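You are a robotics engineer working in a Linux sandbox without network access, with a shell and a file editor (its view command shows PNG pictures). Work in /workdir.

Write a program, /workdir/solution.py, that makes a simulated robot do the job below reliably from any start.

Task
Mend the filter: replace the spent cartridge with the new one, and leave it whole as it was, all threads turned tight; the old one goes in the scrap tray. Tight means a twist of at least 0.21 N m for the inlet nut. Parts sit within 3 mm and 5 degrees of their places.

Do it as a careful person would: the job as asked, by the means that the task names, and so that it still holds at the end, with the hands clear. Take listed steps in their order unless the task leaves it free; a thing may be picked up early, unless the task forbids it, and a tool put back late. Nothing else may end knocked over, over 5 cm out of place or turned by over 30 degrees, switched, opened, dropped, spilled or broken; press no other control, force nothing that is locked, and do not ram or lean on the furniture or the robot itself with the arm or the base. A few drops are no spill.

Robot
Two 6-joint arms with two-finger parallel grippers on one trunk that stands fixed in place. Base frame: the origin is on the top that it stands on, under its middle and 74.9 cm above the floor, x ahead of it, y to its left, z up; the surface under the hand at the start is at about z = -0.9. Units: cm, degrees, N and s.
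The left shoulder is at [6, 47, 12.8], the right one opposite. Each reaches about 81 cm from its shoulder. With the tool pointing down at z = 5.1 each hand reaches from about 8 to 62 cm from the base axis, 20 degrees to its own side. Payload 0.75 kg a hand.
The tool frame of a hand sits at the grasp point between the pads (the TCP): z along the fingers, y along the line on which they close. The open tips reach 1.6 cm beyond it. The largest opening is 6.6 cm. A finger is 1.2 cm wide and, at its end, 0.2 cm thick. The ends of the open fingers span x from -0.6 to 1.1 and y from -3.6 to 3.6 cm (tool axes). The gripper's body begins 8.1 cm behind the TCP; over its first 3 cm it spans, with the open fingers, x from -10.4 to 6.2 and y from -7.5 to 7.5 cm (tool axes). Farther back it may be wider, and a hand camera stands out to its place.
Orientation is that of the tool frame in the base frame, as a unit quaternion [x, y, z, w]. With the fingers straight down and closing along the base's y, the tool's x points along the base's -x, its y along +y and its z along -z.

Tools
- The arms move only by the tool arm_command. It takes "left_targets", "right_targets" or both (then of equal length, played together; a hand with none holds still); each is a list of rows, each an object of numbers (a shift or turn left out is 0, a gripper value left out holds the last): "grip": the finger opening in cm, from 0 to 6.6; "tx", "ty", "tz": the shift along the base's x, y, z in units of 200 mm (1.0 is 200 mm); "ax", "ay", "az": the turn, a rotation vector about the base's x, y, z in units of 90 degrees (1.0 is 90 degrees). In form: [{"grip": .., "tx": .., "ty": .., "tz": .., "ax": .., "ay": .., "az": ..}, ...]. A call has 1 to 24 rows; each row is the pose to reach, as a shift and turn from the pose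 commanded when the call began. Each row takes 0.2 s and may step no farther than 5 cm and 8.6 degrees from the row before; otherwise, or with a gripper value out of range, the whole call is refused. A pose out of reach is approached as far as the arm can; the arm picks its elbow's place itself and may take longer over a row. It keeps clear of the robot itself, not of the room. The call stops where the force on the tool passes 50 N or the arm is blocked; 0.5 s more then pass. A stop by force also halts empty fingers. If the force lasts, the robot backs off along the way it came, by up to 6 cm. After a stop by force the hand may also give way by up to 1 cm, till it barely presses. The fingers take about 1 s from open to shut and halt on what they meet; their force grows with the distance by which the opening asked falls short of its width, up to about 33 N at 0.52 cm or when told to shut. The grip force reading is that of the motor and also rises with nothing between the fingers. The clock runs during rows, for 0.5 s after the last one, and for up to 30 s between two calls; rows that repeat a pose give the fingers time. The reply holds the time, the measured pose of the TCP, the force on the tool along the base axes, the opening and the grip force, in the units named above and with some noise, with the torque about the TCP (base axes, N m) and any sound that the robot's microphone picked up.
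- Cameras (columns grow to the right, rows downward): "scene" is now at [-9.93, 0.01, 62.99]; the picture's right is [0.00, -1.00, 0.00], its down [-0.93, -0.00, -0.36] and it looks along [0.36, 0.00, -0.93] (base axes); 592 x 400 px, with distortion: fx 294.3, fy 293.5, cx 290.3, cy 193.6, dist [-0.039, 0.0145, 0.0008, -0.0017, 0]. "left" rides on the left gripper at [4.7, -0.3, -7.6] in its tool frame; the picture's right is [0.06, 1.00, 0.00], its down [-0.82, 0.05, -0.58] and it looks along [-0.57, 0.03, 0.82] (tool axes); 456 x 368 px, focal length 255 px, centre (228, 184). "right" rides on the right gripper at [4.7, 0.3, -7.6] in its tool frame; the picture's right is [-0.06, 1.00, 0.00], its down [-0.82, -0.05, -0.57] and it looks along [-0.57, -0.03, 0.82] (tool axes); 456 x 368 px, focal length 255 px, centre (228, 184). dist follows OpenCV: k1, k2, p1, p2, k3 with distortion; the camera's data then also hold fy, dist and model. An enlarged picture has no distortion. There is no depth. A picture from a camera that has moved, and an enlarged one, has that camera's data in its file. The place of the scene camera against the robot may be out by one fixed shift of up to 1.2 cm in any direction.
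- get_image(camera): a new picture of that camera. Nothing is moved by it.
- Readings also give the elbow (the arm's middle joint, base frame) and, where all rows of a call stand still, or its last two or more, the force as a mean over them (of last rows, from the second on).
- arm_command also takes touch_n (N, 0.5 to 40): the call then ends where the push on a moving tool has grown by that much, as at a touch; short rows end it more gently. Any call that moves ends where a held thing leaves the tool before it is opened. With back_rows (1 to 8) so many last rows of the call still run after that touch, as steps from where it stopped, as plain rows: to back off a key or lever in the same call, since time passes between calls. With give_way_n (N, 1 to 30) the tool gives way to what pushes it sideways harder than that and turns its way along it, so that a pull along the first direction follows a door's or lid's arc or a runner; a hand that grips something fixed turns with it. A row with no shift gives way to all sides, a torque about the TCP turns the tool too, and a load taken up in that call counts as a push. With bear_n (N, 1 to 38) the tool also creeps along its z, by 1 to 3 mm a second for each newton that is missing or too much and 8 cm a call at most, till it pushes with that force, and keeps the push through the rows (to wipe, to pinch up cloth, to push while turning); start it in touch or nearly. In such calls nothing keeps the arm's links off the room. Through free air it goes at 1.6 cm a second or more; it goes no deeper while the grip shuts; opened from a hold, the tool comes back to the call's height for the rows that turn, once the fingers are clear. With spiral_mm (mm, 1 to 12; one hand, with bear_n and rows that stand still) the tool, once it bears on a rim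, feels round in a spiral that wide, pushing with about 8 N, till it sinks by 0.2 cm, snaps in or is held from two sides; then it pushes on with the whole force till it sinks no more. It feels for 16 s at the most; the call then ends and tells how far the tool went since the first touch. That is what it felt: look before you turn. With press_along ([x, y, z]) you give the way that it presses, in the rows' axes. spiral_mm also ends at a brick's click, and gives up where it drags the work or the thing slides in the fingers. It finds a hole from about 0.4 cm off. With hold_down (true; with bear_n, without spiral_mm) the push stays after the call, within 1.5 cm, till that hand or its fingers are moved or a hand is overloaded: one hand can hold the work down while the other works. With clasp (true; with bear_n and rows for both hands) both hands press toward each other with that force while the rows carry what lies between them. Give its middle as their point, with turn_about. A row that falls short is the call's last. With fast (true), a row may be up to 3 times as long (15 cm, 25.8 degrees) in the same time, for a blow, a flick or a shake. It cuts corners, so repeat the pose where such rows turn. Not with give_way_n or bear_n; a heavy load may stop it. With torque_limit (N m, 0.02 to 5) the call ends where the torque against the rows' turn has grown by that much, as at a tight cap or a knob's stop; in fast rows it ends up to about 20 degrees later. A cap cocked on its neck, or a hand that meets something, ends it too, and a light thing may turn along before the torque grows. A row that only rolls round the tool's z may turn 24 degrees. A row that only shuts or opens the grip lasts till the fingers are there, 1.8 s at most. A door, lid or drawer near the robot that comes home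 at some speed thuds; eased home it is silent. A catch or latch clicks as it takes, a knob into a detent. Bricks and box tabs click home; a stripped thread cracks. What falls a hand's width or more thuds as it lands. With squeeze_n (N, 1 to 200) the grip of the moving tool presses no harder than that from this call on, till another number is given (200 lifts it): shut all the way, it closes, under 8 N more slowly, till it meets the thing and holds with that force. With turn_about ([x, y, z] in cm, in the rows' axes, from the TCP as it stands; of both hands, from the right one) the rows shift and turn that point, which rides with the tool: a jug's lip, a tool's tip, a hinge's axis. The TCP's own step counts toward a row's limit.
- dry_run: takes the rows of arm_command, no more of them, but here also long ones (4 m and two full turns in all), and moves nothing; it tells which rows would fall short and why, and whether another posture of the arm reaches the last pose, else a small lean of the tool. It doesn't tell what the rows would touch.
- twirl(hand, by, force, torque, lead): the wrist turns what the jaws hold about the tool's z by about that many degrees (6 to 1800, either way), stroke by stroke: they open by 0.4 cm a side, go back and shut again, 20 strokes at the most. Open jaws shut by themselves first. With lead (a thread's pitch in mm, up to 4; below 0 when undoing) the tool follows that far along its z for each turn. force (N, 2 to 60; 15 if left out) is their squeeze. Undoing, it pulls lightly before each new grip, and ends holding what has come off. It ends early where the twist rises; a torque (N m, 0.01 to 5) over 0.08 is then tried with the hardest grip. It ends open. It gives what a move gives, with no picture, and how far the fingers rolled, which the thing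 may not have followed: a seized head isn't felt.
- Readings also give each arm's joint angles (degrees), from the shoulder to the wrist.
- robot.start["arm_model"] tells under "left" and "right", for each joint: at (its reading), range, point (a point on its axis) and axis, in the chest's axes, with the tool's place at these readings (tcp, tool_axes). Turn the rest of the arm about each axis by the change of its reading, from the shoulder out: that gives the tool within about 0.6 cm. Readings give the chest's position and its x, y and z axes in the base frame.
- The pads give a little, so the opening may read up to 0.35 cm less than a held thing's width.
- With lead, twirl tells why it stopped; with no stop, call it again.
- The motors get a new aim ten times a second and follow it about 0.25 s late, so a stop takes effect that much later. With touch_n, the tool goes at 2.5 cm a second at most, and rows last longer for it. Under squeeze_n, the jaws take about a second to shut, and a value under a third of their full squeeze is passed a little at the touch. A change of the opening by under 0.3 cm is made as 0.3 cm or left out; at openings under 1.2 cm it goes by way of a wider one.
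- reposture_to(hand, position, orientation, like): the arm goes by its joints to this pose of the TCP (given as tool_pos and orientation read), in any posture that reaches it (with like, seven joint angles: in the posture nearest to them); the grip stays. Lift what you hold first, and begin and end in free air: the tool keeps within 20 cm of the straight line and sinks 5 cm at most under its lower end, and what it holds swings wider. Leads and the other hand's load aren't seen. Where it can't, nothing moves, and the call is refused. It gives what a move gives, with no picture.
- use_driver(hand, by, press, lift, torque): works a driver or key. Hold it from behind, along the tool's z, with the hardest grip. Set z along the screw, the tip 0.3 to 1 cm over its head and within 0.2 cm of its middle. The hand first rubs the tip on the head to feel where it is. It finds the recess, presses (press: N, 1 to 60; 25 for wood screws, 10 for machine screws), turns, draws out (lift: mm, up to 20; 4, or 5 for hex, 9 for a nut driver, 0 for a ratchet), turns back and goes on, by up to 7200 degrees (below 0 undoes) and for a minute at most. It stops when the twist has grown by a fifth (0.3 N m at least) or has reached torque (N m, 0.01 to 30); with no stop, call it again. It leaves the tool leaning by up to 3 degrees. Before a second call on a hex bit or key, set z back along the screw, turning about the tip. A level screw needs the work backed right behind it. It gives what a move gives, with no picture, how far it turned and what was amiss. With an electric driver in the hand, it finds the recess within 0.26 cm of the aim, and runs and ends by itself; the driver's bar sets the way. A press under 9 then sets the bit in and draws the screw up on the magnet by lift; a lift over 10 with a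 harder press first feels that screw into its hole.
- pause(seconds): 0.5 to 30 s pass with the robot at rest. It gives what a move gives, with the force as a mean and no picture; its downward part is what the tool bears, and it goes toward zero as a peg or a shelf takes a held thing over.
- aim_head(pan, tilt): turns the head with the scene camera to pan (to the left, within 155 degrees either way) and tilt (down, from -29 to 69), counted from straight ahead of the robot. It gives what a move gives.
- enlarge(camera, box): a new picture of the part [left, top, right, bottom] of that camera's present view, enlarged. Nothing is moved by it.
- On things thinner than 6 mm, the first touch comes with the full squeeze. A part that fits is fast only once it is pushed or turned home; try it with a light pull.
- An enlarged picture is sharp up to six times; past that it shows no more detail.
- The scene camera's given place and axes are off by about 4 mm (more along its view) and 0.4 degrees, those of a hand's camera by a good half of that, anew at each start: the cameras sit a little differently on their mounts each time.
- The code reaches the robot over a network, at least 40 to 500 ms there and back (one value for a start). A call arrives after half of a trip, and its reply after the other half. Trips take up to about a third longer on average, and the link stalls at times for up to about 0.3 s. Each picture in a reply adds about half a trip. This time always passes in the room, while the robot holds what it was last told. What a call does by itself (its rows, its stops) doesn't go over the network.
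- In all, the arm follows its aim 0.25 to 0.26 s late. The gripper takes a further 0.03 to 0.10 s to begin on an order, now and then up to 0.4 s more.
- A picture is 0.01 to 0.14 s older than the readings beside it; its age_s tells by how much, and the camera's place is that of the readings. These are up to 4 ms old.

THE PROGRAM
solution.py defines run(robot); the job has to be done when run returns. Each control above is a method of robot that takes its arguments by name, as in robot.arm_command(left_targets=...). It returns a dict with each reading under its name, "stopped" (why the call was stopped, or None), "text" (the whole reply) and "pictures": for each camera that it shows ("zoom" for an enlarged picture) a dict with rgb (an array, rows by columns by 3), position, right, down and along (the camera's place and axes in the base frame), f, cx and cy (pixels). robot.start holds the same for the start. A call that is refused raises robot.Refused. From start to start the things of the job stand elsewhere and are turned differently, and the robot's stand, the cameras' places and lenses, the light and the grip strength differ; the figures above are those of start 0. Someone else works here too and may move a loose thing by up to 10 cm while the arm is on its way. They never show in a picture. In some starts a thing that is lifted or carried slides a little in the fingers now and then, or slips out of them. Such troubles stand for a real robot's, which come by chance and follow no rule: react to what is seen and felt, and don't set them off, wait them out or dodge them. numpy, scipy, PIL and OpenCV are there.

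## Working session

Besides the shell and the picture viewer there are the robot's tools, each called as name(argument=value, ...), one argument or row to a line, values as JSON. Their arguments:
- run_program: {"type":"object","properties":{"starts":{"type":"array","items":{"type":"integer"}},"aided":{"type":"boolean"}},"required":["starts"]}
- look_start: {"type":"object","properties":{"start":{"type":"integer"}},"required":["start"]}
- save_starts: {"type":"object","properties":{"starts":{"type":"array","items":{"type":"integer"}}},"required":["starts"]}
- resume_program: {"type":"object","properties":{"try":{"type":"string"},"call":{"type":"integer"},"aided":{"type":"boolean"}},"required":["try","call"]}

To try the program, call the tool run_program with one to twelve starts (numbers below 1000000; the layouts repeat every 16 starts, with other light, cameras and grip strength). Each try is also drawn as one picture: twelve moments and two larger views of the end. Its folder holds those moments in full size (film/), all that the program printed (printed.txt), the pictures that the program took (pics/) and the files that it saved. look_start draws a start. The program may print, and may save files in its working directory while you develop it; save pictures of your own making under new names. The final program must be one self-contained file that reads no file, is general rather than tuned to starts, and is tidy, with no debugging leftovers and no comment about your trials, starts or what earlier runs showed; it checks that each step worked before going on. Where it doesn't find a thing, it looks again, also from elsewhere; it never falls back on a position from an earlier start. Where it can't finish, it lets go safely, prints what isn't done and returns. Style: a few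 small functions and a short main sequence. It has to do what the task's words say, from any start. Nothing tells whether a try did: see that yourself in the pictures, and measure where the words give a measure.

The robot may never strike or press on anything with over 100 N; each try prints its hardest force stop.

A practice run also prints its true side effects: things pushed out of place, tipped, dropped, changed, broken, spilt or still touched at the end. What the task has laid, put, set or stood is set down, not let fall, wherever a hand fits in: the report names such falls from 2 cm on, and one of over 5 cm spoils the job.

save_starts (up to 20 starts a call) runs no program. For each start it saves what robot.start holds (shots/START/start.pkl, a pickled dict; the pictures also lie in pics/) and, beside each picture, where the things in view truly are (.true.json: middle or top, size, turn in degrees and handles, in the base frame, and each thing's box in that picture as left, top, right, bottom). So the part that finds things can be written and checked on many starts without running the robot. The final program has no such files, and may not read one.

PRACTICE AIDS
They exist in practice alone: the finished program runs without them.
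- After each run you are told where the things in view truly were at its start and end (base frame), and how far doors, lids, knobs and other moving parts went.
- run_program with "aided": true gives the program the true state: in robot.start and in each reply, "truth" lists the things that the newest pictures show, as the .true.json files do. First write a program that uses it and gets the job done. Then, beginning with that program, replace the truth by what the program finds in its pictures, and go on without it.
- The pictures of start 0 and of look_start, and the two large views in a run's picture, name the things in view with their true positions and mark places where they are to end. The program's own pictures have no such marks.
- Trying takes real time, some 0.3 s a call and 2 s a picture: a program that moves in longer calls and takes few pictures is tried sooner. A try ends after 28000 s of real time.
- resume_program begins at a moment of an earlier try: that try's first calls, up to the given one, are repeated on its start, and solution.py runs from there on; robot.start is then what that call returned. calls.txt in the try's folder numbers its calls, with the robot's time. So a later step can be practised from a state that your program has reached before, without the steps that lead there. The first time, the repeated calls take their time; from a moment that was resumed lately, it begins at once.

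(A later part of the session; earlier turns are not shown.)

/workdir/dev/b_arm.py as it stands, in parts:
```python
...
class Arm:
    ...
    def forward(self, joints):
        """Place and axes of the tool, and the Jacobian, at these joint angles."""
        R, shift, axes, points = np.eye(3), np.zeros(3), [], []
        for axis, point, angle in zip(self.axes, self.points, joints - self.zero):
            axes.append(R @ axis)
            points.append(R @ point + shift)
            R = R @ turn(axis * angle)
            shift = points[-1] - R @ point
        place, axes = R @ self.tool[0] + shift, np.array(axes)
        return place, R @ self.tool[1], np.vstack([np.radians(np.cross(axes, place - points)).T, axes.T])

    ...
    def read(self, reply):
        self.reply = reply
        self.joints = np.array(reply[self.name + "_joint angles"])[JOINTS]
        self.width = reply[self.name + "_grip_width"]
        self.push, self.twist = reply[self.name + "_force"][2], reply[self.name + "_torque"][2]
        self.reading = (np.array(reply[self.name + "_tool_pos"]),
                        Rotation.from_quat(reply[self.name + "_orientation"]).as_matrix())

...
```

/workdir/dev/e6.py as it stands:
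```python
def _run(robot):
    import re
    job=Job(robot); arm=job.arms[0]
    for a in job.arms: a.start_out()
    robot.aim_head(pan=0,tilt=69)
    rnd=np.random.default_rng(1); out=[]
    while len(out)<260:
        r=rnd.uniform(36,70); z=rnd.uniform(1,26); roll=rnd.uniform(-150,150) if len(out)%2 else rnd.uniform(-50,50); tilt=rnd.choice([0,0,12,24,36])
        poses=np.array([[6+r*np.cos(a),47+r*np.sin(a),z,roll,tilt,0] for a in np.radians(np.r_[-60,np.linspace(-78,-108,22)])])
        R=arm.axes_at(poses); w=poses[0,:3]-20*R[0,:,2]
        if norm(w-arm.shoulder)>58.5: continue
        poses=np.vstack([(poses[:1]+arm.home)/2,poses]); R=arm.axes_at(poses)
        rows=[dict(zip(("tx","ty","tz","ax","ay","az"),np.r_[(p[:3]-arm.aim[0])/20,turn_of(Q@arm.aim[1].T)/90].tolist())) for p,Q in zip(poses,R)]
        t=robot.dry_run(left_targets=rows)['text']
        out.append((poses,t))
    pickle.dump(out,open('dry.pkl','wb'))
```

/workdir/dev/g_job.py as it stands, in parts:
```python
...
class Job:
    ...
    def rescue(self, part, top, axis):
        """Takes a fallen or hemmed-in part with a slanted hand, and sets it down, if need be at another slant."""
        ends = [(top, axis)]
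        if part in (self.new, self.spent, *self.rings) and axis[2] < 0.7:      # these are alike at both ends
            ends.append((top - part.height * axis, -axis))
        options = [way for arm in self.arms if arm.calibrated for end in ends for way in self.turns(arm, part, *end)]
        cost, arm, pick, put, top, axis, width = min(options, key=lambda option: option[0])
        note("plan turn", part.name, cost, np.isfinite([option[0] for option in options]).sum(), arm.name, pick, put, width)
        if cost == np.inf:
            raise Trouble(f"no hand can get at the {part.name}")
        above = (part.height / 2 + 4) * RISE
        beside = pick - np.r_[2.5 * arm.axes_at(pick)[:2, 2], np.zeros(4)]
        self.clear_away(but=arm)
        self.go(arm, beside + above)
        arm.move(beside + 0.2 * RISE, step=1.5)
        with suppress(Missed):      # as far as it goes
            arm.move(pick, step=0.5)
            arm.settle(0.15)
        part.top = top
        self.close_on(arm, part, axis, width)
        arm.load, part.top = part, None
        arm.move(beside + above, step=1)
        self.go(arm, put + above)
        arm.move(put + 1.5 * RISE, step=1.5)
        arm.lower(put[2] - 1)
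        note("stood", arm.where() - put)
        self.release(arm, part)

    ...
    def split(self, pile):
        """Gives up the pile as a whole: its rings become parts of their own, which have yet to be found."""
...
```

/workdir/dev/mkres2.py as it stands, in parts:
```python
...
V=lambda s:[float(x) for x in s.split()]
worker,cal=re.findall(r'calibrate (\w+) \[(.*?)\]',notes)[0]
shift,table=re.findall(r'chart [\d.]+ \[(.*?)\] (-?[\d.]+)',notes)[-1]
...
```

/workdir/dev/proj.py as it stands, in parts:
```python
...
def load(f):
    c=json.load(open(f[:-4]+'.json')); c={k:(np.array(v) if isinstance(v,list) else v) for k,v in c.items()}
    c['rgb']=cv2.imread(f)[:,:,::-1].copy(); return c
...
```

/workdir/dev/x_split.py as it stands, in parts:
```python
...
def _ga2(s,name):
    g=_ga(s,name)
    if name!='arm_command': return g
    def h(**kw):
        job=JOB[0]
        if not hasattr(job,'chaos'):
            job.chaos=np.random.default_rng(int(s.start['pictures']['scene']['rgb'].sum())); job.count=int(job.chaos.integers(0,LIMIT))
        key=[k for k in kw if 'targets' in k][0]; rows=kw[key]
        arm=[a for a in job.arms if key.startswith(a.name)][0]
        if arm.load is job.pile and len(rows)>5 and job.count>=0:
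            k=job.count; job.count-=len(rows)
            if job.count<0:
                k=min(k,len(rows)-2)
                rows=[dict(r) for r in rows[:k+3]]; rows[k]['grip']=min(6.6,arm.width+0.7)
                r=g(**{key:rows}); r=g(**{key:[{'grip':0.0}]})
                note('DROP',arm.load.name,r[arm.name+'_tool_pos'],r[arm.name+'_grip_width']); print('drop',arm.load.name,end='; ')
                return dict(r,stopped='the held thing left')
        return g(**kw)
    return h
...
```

```bash
cd /workdir/dev && grep "calibrate\|chart" ../runs/100_start525/notes.txt | cut -c1-170; python3 - <<'E'
from t50 import *
s,log=pickle.load(open('/workdir/runs/100_start525/log.pkl','rb'))
print(log[210][2]['text'][:900])
for i in [208,209,210,211,212]+list(range(303,310)):
    a,k,r=log[i]
    if a!='arm_command': continue
    print(i,[r.get('left_'+x) for x in ('tool_pos','force','torque','grip_width','joint angles')])
    if i in (210,305,306) and 'tx' in k['left_targets'][0]: print(np.array([list(r.values()) for r in k['left_targets']])*[20,20,20,90,90,90])
# every level approach so far
for f in sorted(glob.glob('/workdir/runs/099_*/notes.txt')+glob.glob('/workdir/runs/100_*/notes.txt')):
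    s,log=pickle.load(open(f[:-9]+'log.pkl','rb')); L=open(f).read().split('\n')
    for j,l in enumerate(L):
        if 'plan turn' in l:
            g=next((x for x in L[j+1:j+6] if ' grasp ' in x),None)
            if g:
                n=int(g[1:g.index(']')]); arm='left' if ' left ' in l else 'right'
                print(f[14:26],l[l.index('turn')+5:][:9],re.findall(r'\[(.*?)\]',l)[1].split()[2:5],[np.round(log[m][2].get(arm+'_force')).tolist() for m in (n-3,n-2)])
E
```

```text
[9] chart 1.03 [0. 0. 0.] -0.50 [  1.87 -27.44  -0.1 ]
[37] calibrate left [ 0.36 -0.11 -0.09  2.25 -0.01 -0.05 -0.01  0.03 -0.39 -0.04 -0.04 -0.03 12.47  5.07 14.47  1.  ] 
[41] chart 1.00 [ 0.16 -0.49 -0.37] -0.84 [  2.02 -27.93  -0.44]
time: 386.8
left_tool_pos: [21.02, 21.56, 1.03]
left_orientation: [0.645, 0.653, -0.292, 0.269]
left_force: [-5.0, 7.1, 7.6]
left_torque: [0.31, -0.3, 0.52]
left_grip_width: 6.43
left_gripper_force: 0.0
left_joint angles: [35.1, 3.0, 0.0, 154.5, 99.8, 38.2, -146.1]
left_elbow: [12.19, 42.69, 42.41]
right_tool_pos: [26.85, -41.99, 33.0]
right_orientation: [-0.118, 0.993, 0.001, -0.003]
right_force: [-2.5, -1.2, -4.3]
right_torque: [0.06, -0.16, 0.02]
right_grip_width: 6.6
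right_gripper_force: 0.1
right_joint angles: [13.4, -23.7, 0.0, 93.5, 0.2, 110.5, -0.1]
right_elbow: [-0.38, -48.48, 42.7]
left joints allow a turn about the tool's z of: [30.0, -320.0]
chest position: [0.01, 0.0, 12.79]
chest axes: [[1.0, 0.0, 0.0001], [0.0, 1.0, 0.0001], [-0.0001, -0.0001, 1.0]]
head pan, tilt: [0.1, 68.8]
stops so far: 1, the hardest at 60 N
stopped in row 4 (left hand): the force on the tool passed i
208 [[22.13, 21.95, 6.28], [0.9, -0.8, 4.5], [0.03, 0.01, -0.08], 6.57, [33.1, -10.4, 0.0, 151.9, 80.0, 38.4, -123.1]]
209 [[21.07, 21.89, 1.4], [0.7, -1.1, 4.2], [0.22, -0.07, 0.06], 6.57, [34.2, 1.7, 0.0, 155.1, 98.7, 38.5, -147.2]]
210 [[21.02, 21.56, 1.03], [-5.0, 7.1, 7.6], [0.31, -0.3, 0.52], 6.43, [35.1, 3.0, 0.0, 154.5, 99.8, 38.2, -146.1]]
[[ 0.56 -0.75 -0.24  0.2   0.18  0.61]
 [ 0.58 -1.19 -0.34  0.33  0.76  0.82]
 [ 0.58 -1.67 -0.41  0.35  0.75  0.38]
 [ 0.58 -1.95 -0.46  0.36  0.74  0.13]
 [ 0.58 -2.08 -0.48  0.36  0.73  0.01]
 [ 0.58 -2.14 -0.48  0.36  0.73 -0.04]]
211 [[21.06, 21.58, 1.04], [-0.5, -0.1, 0.0], [0.03, 0.02, -0.07], 0.0, [35.0, 3.0, 0.0, 154.5, 99.9, 38.2, -146.2]]
212 [[21.04, 21.57, 1.04], [-2.4, 3.1, 3.4], [0.19, -0.1, 0.22], 6.54, [35.1, 3.0, 0.0, 154.5, 99.8, 38.2, -146.2]]
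303 [[24.31, 19.24, 6.17], [7.6, -3.4, -2.2], [-0.03, 0.03, -0.16], 6.55, [36.2, -4.7, 0.0, 147.2, 87.1, 35.6, -127.0]]
304 [[24.17, 19.05, 1.29], [1.0, -2.3, 3.1], [0.22, -0.06, 0.05], 6.55, [36.2, 7.2, 0.0, 148.9, 105.2, 38.0, -149.3]]
305 [[24.35, 17.13, 0.99], [-4.4, 4.8, 2.7], [-0.22, 0.06, -0.16], 6.55, [39.2, 9.7, 0.0, 145.8, 106.7, 37.1, -148.4]]
[[ 0.6  -0.79  0.19 -0.33 -0.21  0.24]
 [ 0.63 -1.26  0.13 -0.3  -0.23 -0.15]
 [ 0.65 -1.74  0.08 -0.3  -0.24 -0.54]
 [ 0.66 -2.02  0.04 -0.3  -0.25 -0.77]
 [ 0.66 -2.15  0.03 -0.3  -0.25 -0.88]
 [ 0.67 -2.22  0.02 -0.3  -0.25 -0.93]]
306 [[24.36, 17.11, 0.99], [-4.4, 4.1, 3.6], [-0.07, 0.0, -0.1], 2.77, [39.2, 9.7, 0.0, 145.8, 106.7, 37.1, -148.4]]
307 [[24.41, 19.16, 6.08], [4.5, -5.3, -5.5], [0.12, -0.1, 0.18], 2.77, [36.0, -4.3, 0.0, 146.9, 86.7, 35.8, -126.8]]
308 [[23.12, 18.57, 6.21], [-4.7, 7.8, -0.5], [-0.19, -0.16, -0.06], 2.77, [60.7, 29.4, 0.0, 89.8, -2.9, 101.3, -0.1]]
309 [[22.87, 18.68, 2.63], [1.3, -2.6, 2.9], [0.2, 0.05, 0.0], 2.77, [60.7, 32.7, 0.0, 91.8, -2.4, 96.0, 0.1]]
099_start500 new cartr ['2.88', '-45.', '-40.'] [[3.0, 12.0, -3.0], [-0.0, -3.0, 1.0]]
099_start500 new cartr ['2.94', '-61.72', '-40.'] [[3.0, 0.0, 3.0], [7.0, 3.0, -3.0]]
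099_start501 sediment  ['0.67', '60.', '-40.'] [[3.0, -1.0, 3.0], [10.0, -2.0, -2.0]]
099_start502 new cartr ['2.05', '150.', '-40.'] [[-2.0, 9.0, 2.0], [1.0, -2.0, 4.0]]
099_start502 new cartr ['2.4', '-13.27', '-25.'] [[0.0, -1.0, 5.0], [-2.0, -7.0, -3.0]]
099_start502 new cartr ['2.46', '27.81', '0.'] [[-0.0, -2.0, 4.0], [0.0, -1.0, 4.0]]
099_start502 new cartr ['2.57', '29.94', '0.'] [[-0.0, -1.0, 4.0], [-0.0, -2.0, 5.0]]
099_start502 new cartr ['2.4', '29.39', '0.'] [[-2.0, -2.0, 4.0], [-1.0, -1.0, 4.0]]
099_start502 new cartr ['2.59', '29.56', '0.'] [[-1.0, -1.0, 4.0], [0.0, -2.0, 4.0]]
099_start502 new cartr ['2.25', '-149.75', '-40.'] [[-1.0, -2.0, 3.0], [3.0, 7.0, 1.0]]
099_start503 new cartr ['2.71', '30.', '-40.'] [[3.0, -6.0, 1.0], [3.0, -5.0, 2.0]]
099_start503 new cartr ['2.7', '92.54', '50.'] [[-2.0, -2.0, 4.0], [-3.0, -1.0, 2.0]]
099_start504 new cartr ['3.07', '30.', '-40.'] [[6.0, -13.0, -3.0], [1.0, -2.0, 3.0]]
099_start504 new cartr ['2.94', '55.8', '-40.'] [[1.0, -0.0, 4.0], [5.0, -2.0, -4.0]]
099_start504 new cartr ['3.15', '48.7', '-25.'] [[2.0, -1.0, 4.0], [7.0, -6.0, -2.0]]
099_start504 new cartr ['2.85', '-30.74', '50.'] [[-2.0, 4.0, 4.0], [1.0, -1.0, 3.0]]
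099_start505 sediment  ['0.67', '-30.', '-40.'] [[-2.0, -2.0, 3.0], [-1.0, -2.0, 3.0]]
099_start505 sediment  ['2.05', '-91.94', '-40.'] [[-1.0, 0.0, 5.0], [-1.0, 0.0, 4.0]]
099_start506 new cartr ['2.05', '30.', '-40.'] [[4.0, -16.0, -4.0], [-1.0, 4.0, 1.0]]
099_start506 new cartr ['2.21', '-91.76', '50.'] [[2.0, -1.0, 4.0], [2.0, -2.0, 1.0]]
099_start507 inlet scr ['0.7', '0.', '-40.'] [[-0.0, -1.0, 3.0], [-6.0, -8.0, -2.0]]
099_start508 inlet nut ['1.11', '-30.', '-40.'] [[-1.0, -1.0, 4.0], [-4.0, -6.0, -5.0]]
099_start508 inlet nut ['1.24', '80.9', '50.'] [[1.0, 4.0, 3.0], [-2.0, -0.0, 4.0]]
099_start509 new cartr ['1.92', '120.', '-40.'] [[2.0, -2.0, 3.0], [-5.0, 11.0, 1.0]]
099_start509 new cartr ['2.48', '-6.37', '-25.'] [[0.0, -1.0, 4.0], [0.0, -7.0, -2.0]]
099_start509 new cartr ['2.06', '-28.75', '50.'] [[1.0, -2.0, 5.0], [-3.0, 6.0, 4.0]]
099_start510 bead cup  ['1.12', '0.', '-40.'] [[3.0, 1.0, 4.0], [9.0, 3.0, -4.0]]
099_start510 bead cup  ['2.46', '-97.4', '0.'] [[-1.0, 1.0, 5.0], [0.0, 1.0, 5.0]]
099_start510 bead cup  ['2.6', '31.52', '0.'] [[1.0, 2.0, 4.0], [-1.0, -3.0, 2.0]]
099_start510 bead cup  ['2.29', '30.11', '50.'] [[-3.0, -8.0, 2.0], [2.0, 1.0, 3.0]]
099_start511 new cartr ['2.04', '-150.', '-40.'] [[0.0, 1.0, 3.0], [-6.0, -11.0, 1.0]]
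099_start511 new cartr ['2.46', '-72.11', '-40.'] [[2.0, 0.0, 4.0], [8.0, 3.0, -3.0]]
100_start525 inlet nut ['1.66', '-119.24', '0.'] [[0.0, -1.0, 4.0], [-0.0, -2.0, 4.0]]
100_start525 inlet nut ['1.71', '-30.03', '50.'] [[1.0, -1.0, 4.0], [-5.0, 7.0, 8.0]]
100_start525 inlet nut ['1.84', '-120.24', '0.'] [[2.0, -1.0, 4.0], [1.0, -1.0, 4.0]]
100_start525 inlet nut ['1.35', '-29.81', '50.'] [[1.0, -2.0, 3.0], [-4.0, 5.0, 3.0]]
100_start527 housing 3 ['3.03', '146.59', '0.'] [[2.0, -0.0, 4.0], [1.0, -1.0, 4.0]]
100_start527 housing 2 ['2.38', '29.61', '50.'] [[-2.0, 9.0, 2.0], [1.0, -2.0, 3.0]]
100_start529 housing 3 ['3.11', '-3.61', '0.'] [[-1.0, -1.0, 4.0], [1.0, -0.0, 4.0]]
100_start529 housing 2 ['2.79', '-30.53', '50.'] [[-1.0, -1.0, 4.0], [0.0, -2.0, 2.0]]
100_start530 housing 8 ['3.31', '11.48', '0.'] [[-1.0, -2.0, 5.0], [0.0, 3.0, 10.0]]
100_start530 housing 2 ['3.06', '-120.7', '-40.'] [[-1.0, -2.0, 4.0], [-2.0, -2.0, 4.0]]
100_start530 housing 3 ['2.93', '52.68', '0.'] [[-1.0, -4.0, 4.0], [1.0, -2.0, 4.0]]
100_start530 housing 2 ['2.68', '61.14', '50.'] [[-2.0, -2.0, 4.0], [-3.0, -4.0, 1.0]]
100_start535 inlet nut ['1.86', '-69.19', '50.'] [[2.0, -0.0, 3.0], [2.0, -1.0, 3.0]]
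```

```bash
cd /workdir; ls dev | head -100; cmp solution.py dev/final_v6.py && echo same; wc -l dev/[a-g]_*.py; cat dev/build.sh dev/final.sh dev/ed.py; ls runs | tail -5
```

```text
a_base.py
b_arm.py
brief.sh
build.sh
c_pic.py
cal.pkl
calls.py
cum.py
d_rim.py
devlog.py
e1.py
e2.py
e3.py
e4.py
e5.py
e6.py
e_scene.py
ed.py
f_room.py
fal.py
final.sh
final_v1.py
final_v2.py
final_v3.py
final_v4.py
final_v5.py
final_v6.py
fit1.py
fits.py
g_job.py
keep.py
keep1
keep2
keep3
keep4
keep5
keep6
kin.py
last.sh
lay.pkl
lay.py
lf.py
lib0.py
mast.py
mkres.py
mkres2.py
mont.py
nq.sh
nv.sh
obs.pkl
off.py
old_b_arm.txt
old_g_job.txt
paper.py
proj.py
rel.py
rg.sh
rng.sh
sfm.py
sfm_007_start0.pkl
sfm_007_start11.pkl
sfm_007_start16.pkl
sfm_007_start2.pkl
slips.py
steps.sh
sum.sh
t1.py
t10.py
t11.py
t12.py
t13.py
t14.py
t15.py
t16.py
t17.py
t18.py
t19.py
t2.py
t20.py
t21.py
t22.py
t23.py
t24.py
t25.py
t26.py
t27.pkl
t27.py
t28.py
t29.py
t3.py
t30.pkl
t30.py
t31.py
t32.py
t33.py
t34.py
t35.pkl
t35.py
t36.py
t37.py
same
   59 dev/a_base.py
  245 dev/b_arm.py
   87 dev/c_pic.py
   75 dev/d_rim.py
   83 dev/e_scene.py
  173 dev/f_room.py
  685 dev/g_job.py
 1407 total
cd /workdir/dev && cat a_base.py b_arm.py c_pic.py d_rim.py e_scene.py f_room.py g_job.py devlog.py "$@" > ../solution.py && python3 -m py_compile ../solution.py && rm -rf ../__pycache__
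# the finished program: the parts without the notes
cd /workdir/dev && cat a_base.py b_arm.py c_pic.py d_rim.py e_scene.py f_room.py g_job.py | grep -v '^ *note(' | python3 -c "import sys;print(sys.stdin.read().rstrip())" > ../solution.py && python3 -m py_compile ../solution.py && rm -rf ../__pycache__ && grep -c note ../solution.py; wc -l ../solution.py
class F:
    def __init__(s,n): s.n='/workdir/dev/'+n; s.s=open(s.n).read()
    def __enter__(s): return s
    def __call__(s,a,b):
        assert s.s.count(a)==1,(a,s.s.count(a)); s.s=s.s.replace(a,b)
    def __exit__(s,t,*a):
        if t is None: open(s.n,'w').write(s.s)
100_start531
100_start532
100_start533
100_start534
100_start535
```

```bash
cd /workdir; cat dev/f_room.py
```

```text
# ---------------------------------------------------------------- the room

HAND = np.array([[0, 6.2, -9.2, 1.9], [0, -6.2, -9.2, 1.9], [0, 3.3, -9.2, 2.2], [0, -3.3, -9.2, 2.2],
                 [0, 0, -10.5, 2.6], [5.1, 0, -8.3, 1.4], [-8.6, 0, -11.8, 3], [-5, 0, -13, 2.2],
                 [0, 0, -13, 3.4], [0, 0, -17, 3.6], [0, 0, -20.5, 3.8]])     # balls: x, y, z, radius
FINGER = np.array([[0, 0.2, 1, 0.7], [0, 0.6, -1.5, 1.3], [1, 1, -5.3, 1.8], [-1, 1, -5.3, 1.8]])
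TRUNK = [(0, 0, 5.4, 5.5), (0, 0, 4.0, 8.6)]      # posts: x, y, radius, top
TRUNK += [post for y in (47, -47) for post in ((6, y, 11.2, 8.6), (6, y, 7, 15), (-2, y, 7.5, 9))]
BLOCK = 2.4                   # height of the block that the filter stands on
WRIST, BONE = 20.0, 30.3      # lengths from the TCP to the wrist, and of the upper arm and forearm


class Part:
    """A round part: the circles [radius, height] that show from its top and from its base, its size and place."""

    def __init__(self, name, rims, base, radius, height, level, depth, slack, tilts=(0,), colour=None, tint=None):
        self.name, self.colour, self.tint = name, colour, tint                 # tint: the HSV range of a ring's rim
        self.model = np.array(rims), np.array(base), radius, height, level     # level: of its top in the filter
        self.depth, self.tilts = depth, tilts     # how far under its top the TCP goes, and at which tilts
        self.slack = slack                        # how far it may slide in the fingers
        self.top = self.origin = self.seat = None     # where its top is, was last taken from, and belongs
        self.before = None                            # the scene before it was first moved
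        self.resize(1.03)

    def resize(self, scale):
        self.scale = scale
        self.rims, self.base, self.radius, self.height, self.level = (value * scale for value in self.model)

    def ends(self, top, axis=UP):
        """The middles of its highest and its lowest circle."""
        return np.array([top, top + self.rims[:, 1].min() * axis])


class Room:
    """What stands on the table, and how well a hand keeps clear of it."""

    def __init__(self, parts):
        self.parts = parts
        self.table = -0.5      # roughly, till it is measured
        self.rod = self.leaflet = self.tray = self.bare = None

    def on_rod(self, top):
        return top is not None and norm(top[:2] - self.rod[:2]) < 1.5 and top[2] > self.table + 6

    def in_tray(self, top):
        return self.tray is not None and np.abs((top - self.tray[0]) @ self.tray[1][:, :2]).max() < self.tray[2] - 1.5

    def others(self, part):
        """The round tops that could be mistaken for the part's."""
        tops = [other.top for other in self.parts if other is not part and other.top is not None]
        return tops + ([] if self.rod is None else [np.r_[self.rod[:2], self.table + 5]])

    def around(self, top):
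        """The things that a hand has to come close to in order to hold a part here."""
        if self.on_rod(top):
            return ["filter"] + [part for part in self.parts if self.on_rod(part.top)]
        return ["tray"] if self.in_tray(top) else []

    def headroom(self, place):
        """The height from which the fingertips may go sideways here."""
        return self.rod[2] + 1.5 if norm(place[:2] - self.rod[:2]) < 4 else self.table

    def rise(self, part, top):
        """How far a part has to be lifted from here to be free."""
        return self.rod[2] - top[2] + part.height + 2.5 if self.on_rod(top) else 5

    def distance(self, points, skip=()):
        """How far the points are from everything but the table and the things to skip."""
        posts = list(TRUNK)
        posts += [(*part.top[:2], part.radius, part.top[2]) for part in self.parts
                  if part.top is not None and part not in skip]
        if "filter" not in skip:
            posts += [(*self.rod[:2], radius, top) for radius, top in
                      ((5.8, self.table + BLOCK), (2.7, self.table + 5), (0.6, self.rod[2]))]
        x, y, z = np.moveaxis(points, -1, 0)
        gaps = [np.hypot((x - 0.5) * 0.949 + (z - 9) * 0.315, y) - 1.8]      # the mast
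        for px, py, radius, top in posts:
            out, over = np.hypot(x - px, y - py) - radius, z - top
            gaps.append(np.where((out > 0) & (over > 0), np.hypot(out, over), np.maximum(out, over)))
        foot, into, half = self.leaflet
        deep, high = (points - foot) @ into, z - self.table
        gaps.append(np.max([0.32 * high - 0.947 * deep, deep - 21, high - 28.5,
                            np.abs((points - foot) @ np.cross(UP, into)) - half - 1], 0) - 0.5)
        if self.tray is not None and "tray" not in skip:
            middle, axes, half = self.tray
            gaps.append(np.maximum(np.abs((points - middle) @ axes[:, :2]).max(-1) - half, high - 3.8))
        return np.min(gaps, 0)

    def clearance(self, arm, poses, skip=(), width=OPEN):
        """How far the arm keeps from the things and from the ends of its reach, at each pose."""
        finger = FINGER + [0, width / 2, 0, 0]
        balls = np.vstack([HAND, finger, finger * [1, -1, 1, 1]])
        R = arm.axes_at(poses)
        points = poses[:, None, :3] + balls[:, :3] @ R.transpose(0, 2, 1)
        wrist = poses[:, :3] - WRIST * R[:, :, 2]
        span = wrist - arm.shoulder
        length = norm(span)[:, None]
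        lift = UP - span * span[:, 2:] / length ** 2
        elbow = span / 2 + lift / norm(lift)[:, None] * np.sqrt(np.maximum(BONE ** 2 - length ** 2 / 4, 0))
        ahead, left = (span - elbow) / BONE, np.cross(UP, span) / norm(span[:, :2])[:, None]
        straight, aside, down = ((way * R[:, :, 2]).sum(-1) for way in (ahead, left, np.cross(left, ahead)))
        bend = np.degrees(np.arctan2(np.hypot(aside, np.maximum(down, 0)), straight))      # a bend upward is no use
        forearm = np.stack([wrist + (elbow - span) * share for share in (0.2, 0.4, 0.6)], 1)
        gaps = self.distance(np.hstack([points, forearm]), skip) - np.r_[balls[:, 3], 4.7, 3.6, 3.3]
        outward = (elbow * span / norm(span[:, :2])[:, None])[:, :2].sum(-1)
        return np.min([gaps.min(-1), (points[..., 2] - balls[:, 3]).min(-1) - self.table + 3,
                       2 * (59.5 - length[:, 0]), length[:, 0] - 18, outward + 15,
                       (bend - 12) / 4, (122 - bend) / 2], 0) - arm.caution

    def route(self, arm, goal):
        """Poses that lead the hand, with the part that it holds, clear of everything to the goal."""
        start, load = arm.pose, arm.load
        hang = load.height + arm.held[0][2] if load else TIP

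        def corners(draws):
            poses = np.tile([start, start, goal, goal], (len(draws), 1, 1))
            poses[:, 1:3, :3] += draws.reshape(-1, 2, 3) * [14, 14, 12] + [0, 0, 8]
            return poses

        def gaps(paths):
            shares = np.linspace(0, 1, 8)[:, None]
            poses = (paths[:, :-1, None] * (1 - shares) + paths[:, 1:, None] * shares).reshape(-1, 6)
            gap = np.minimum(self.clearance(arm, poses, (), arm.width), poses[:, 2] - hang - self.table)
            if load:
                body = poses[:, None, :3] + np.linspace(0.7 * load.radius - hang, 0, 3)[:, None] * UP
                gap = np.minimum(gap, self.distance(body).min(-1) - 1.1 * load.radius)
            return gap.reshape(len(paths), -1)

        def score(draws, _):
            paths = corners(draws)
            return -norm(np.diff(paths[..., :3], axis=1)).sum(-1) - 3 * (np.maximum(3 - gaps(paths), 0) ** 2).sum(-1)

        straight = gaps(np.linspace(start, goal, 4)[None])[0]
        ends = min(straight[0], straight[-1])
        if straight.min() > (2.5 if norm(goal[:3] - start[:3]) > 8 else min(2.5, ends - 0.3)):
            return [goal]
        path = corners(search(score, 400, [0.3] * 6, 7)[0][None])
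        note("route", path[0, 1, :3] - start[:3], path[0, 2, :3] - goal[:3], ends, straight.min(), gaps(path).min())
        if gaps(path).min() < min(ends - 0.5, 0.2):
            raise Missed(f"the {arm.name} hand has no free way to {np.round(goal[:3], 1)}")
        return list(path[0, 1:])

    def holds(self, arm, part, tops, tilts=None, rolls=None, back=0):
        """For each tilt and each place of the part's top, the best pose to hold and lift it there, and its cost.

        The hand may be asked to stay back along its fingers, by one length or by one for each of x, y and z.
        """
        tilts, rolls = tilts or part.tilts, np.array(rolls or range(-150, 151, 15 if len(tops) == 1 else 30))
        poses = np.zeros((len(tilts), len(tops), len(rolls), 6))
        poses[..., :3], poses[..., 3] = (np.array(tops) - part.depth * UP)[:, None], rolls
        poses[..., 4] = np.reshape(tilts, (-1, 1, 1))
        listed = poses.reshape(-1, 6)
        listed[:, :3] -= back * arm.axes_at(listed)[:, :, 2]
        rise, skip = (self.rise(part, tops[0]), self.around(tops[0])) if len(tops) == 1 else (5, [])
        gap = np.min([self.clearance(arm, listed + height * RISE, [part, *skip], 2 * part.radius + 1.5)
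                      for height in np.linspace(0, rise, int(rise / 4) + 1)], 0).reshape(poses.shape[:3])
        cost = np.maximum(3.5 - gap, 0) ** 2 + 30 * np.maximum(0.8 - gap, 0)
        cost += (rolls / 70) ** 2 + (poses[..., 4] / 15) ** 2
        cost[(gap < -0.3) | (np.abs(rolls) > 150)] = np.inf
        return np.take_along_axis(poses, cost.argmin(2)[..., None, None], 2)[:, :, 0], cost.min(2)

    def spots(self, part, avoid=None):
        """Where the part's top could be with the part set aside, and how crowded or far each of these places is."""
        places, space = self.bare
        gap, away = self.distance(places + UP, [part]) - part.radius, norm((places - self.rod)[:, :2])
        cost = np.maximum(7 - gap, 0) ** 2 / 4 + np.maximum(8 - space, 0) ** 2 / 6
        cost += away / 10 + np.maximum(16 - away, 0) / 2
        if avoid is not None:
            cost += 8 * np.maximum(11 - norm((places - avoid)[:, :2]), 0)
        good = (gap > 1.5) & (away < 36)
        return np.c_[places[good, :2], np.full(good.sum(), self.table + part.height)], cost[good]
```

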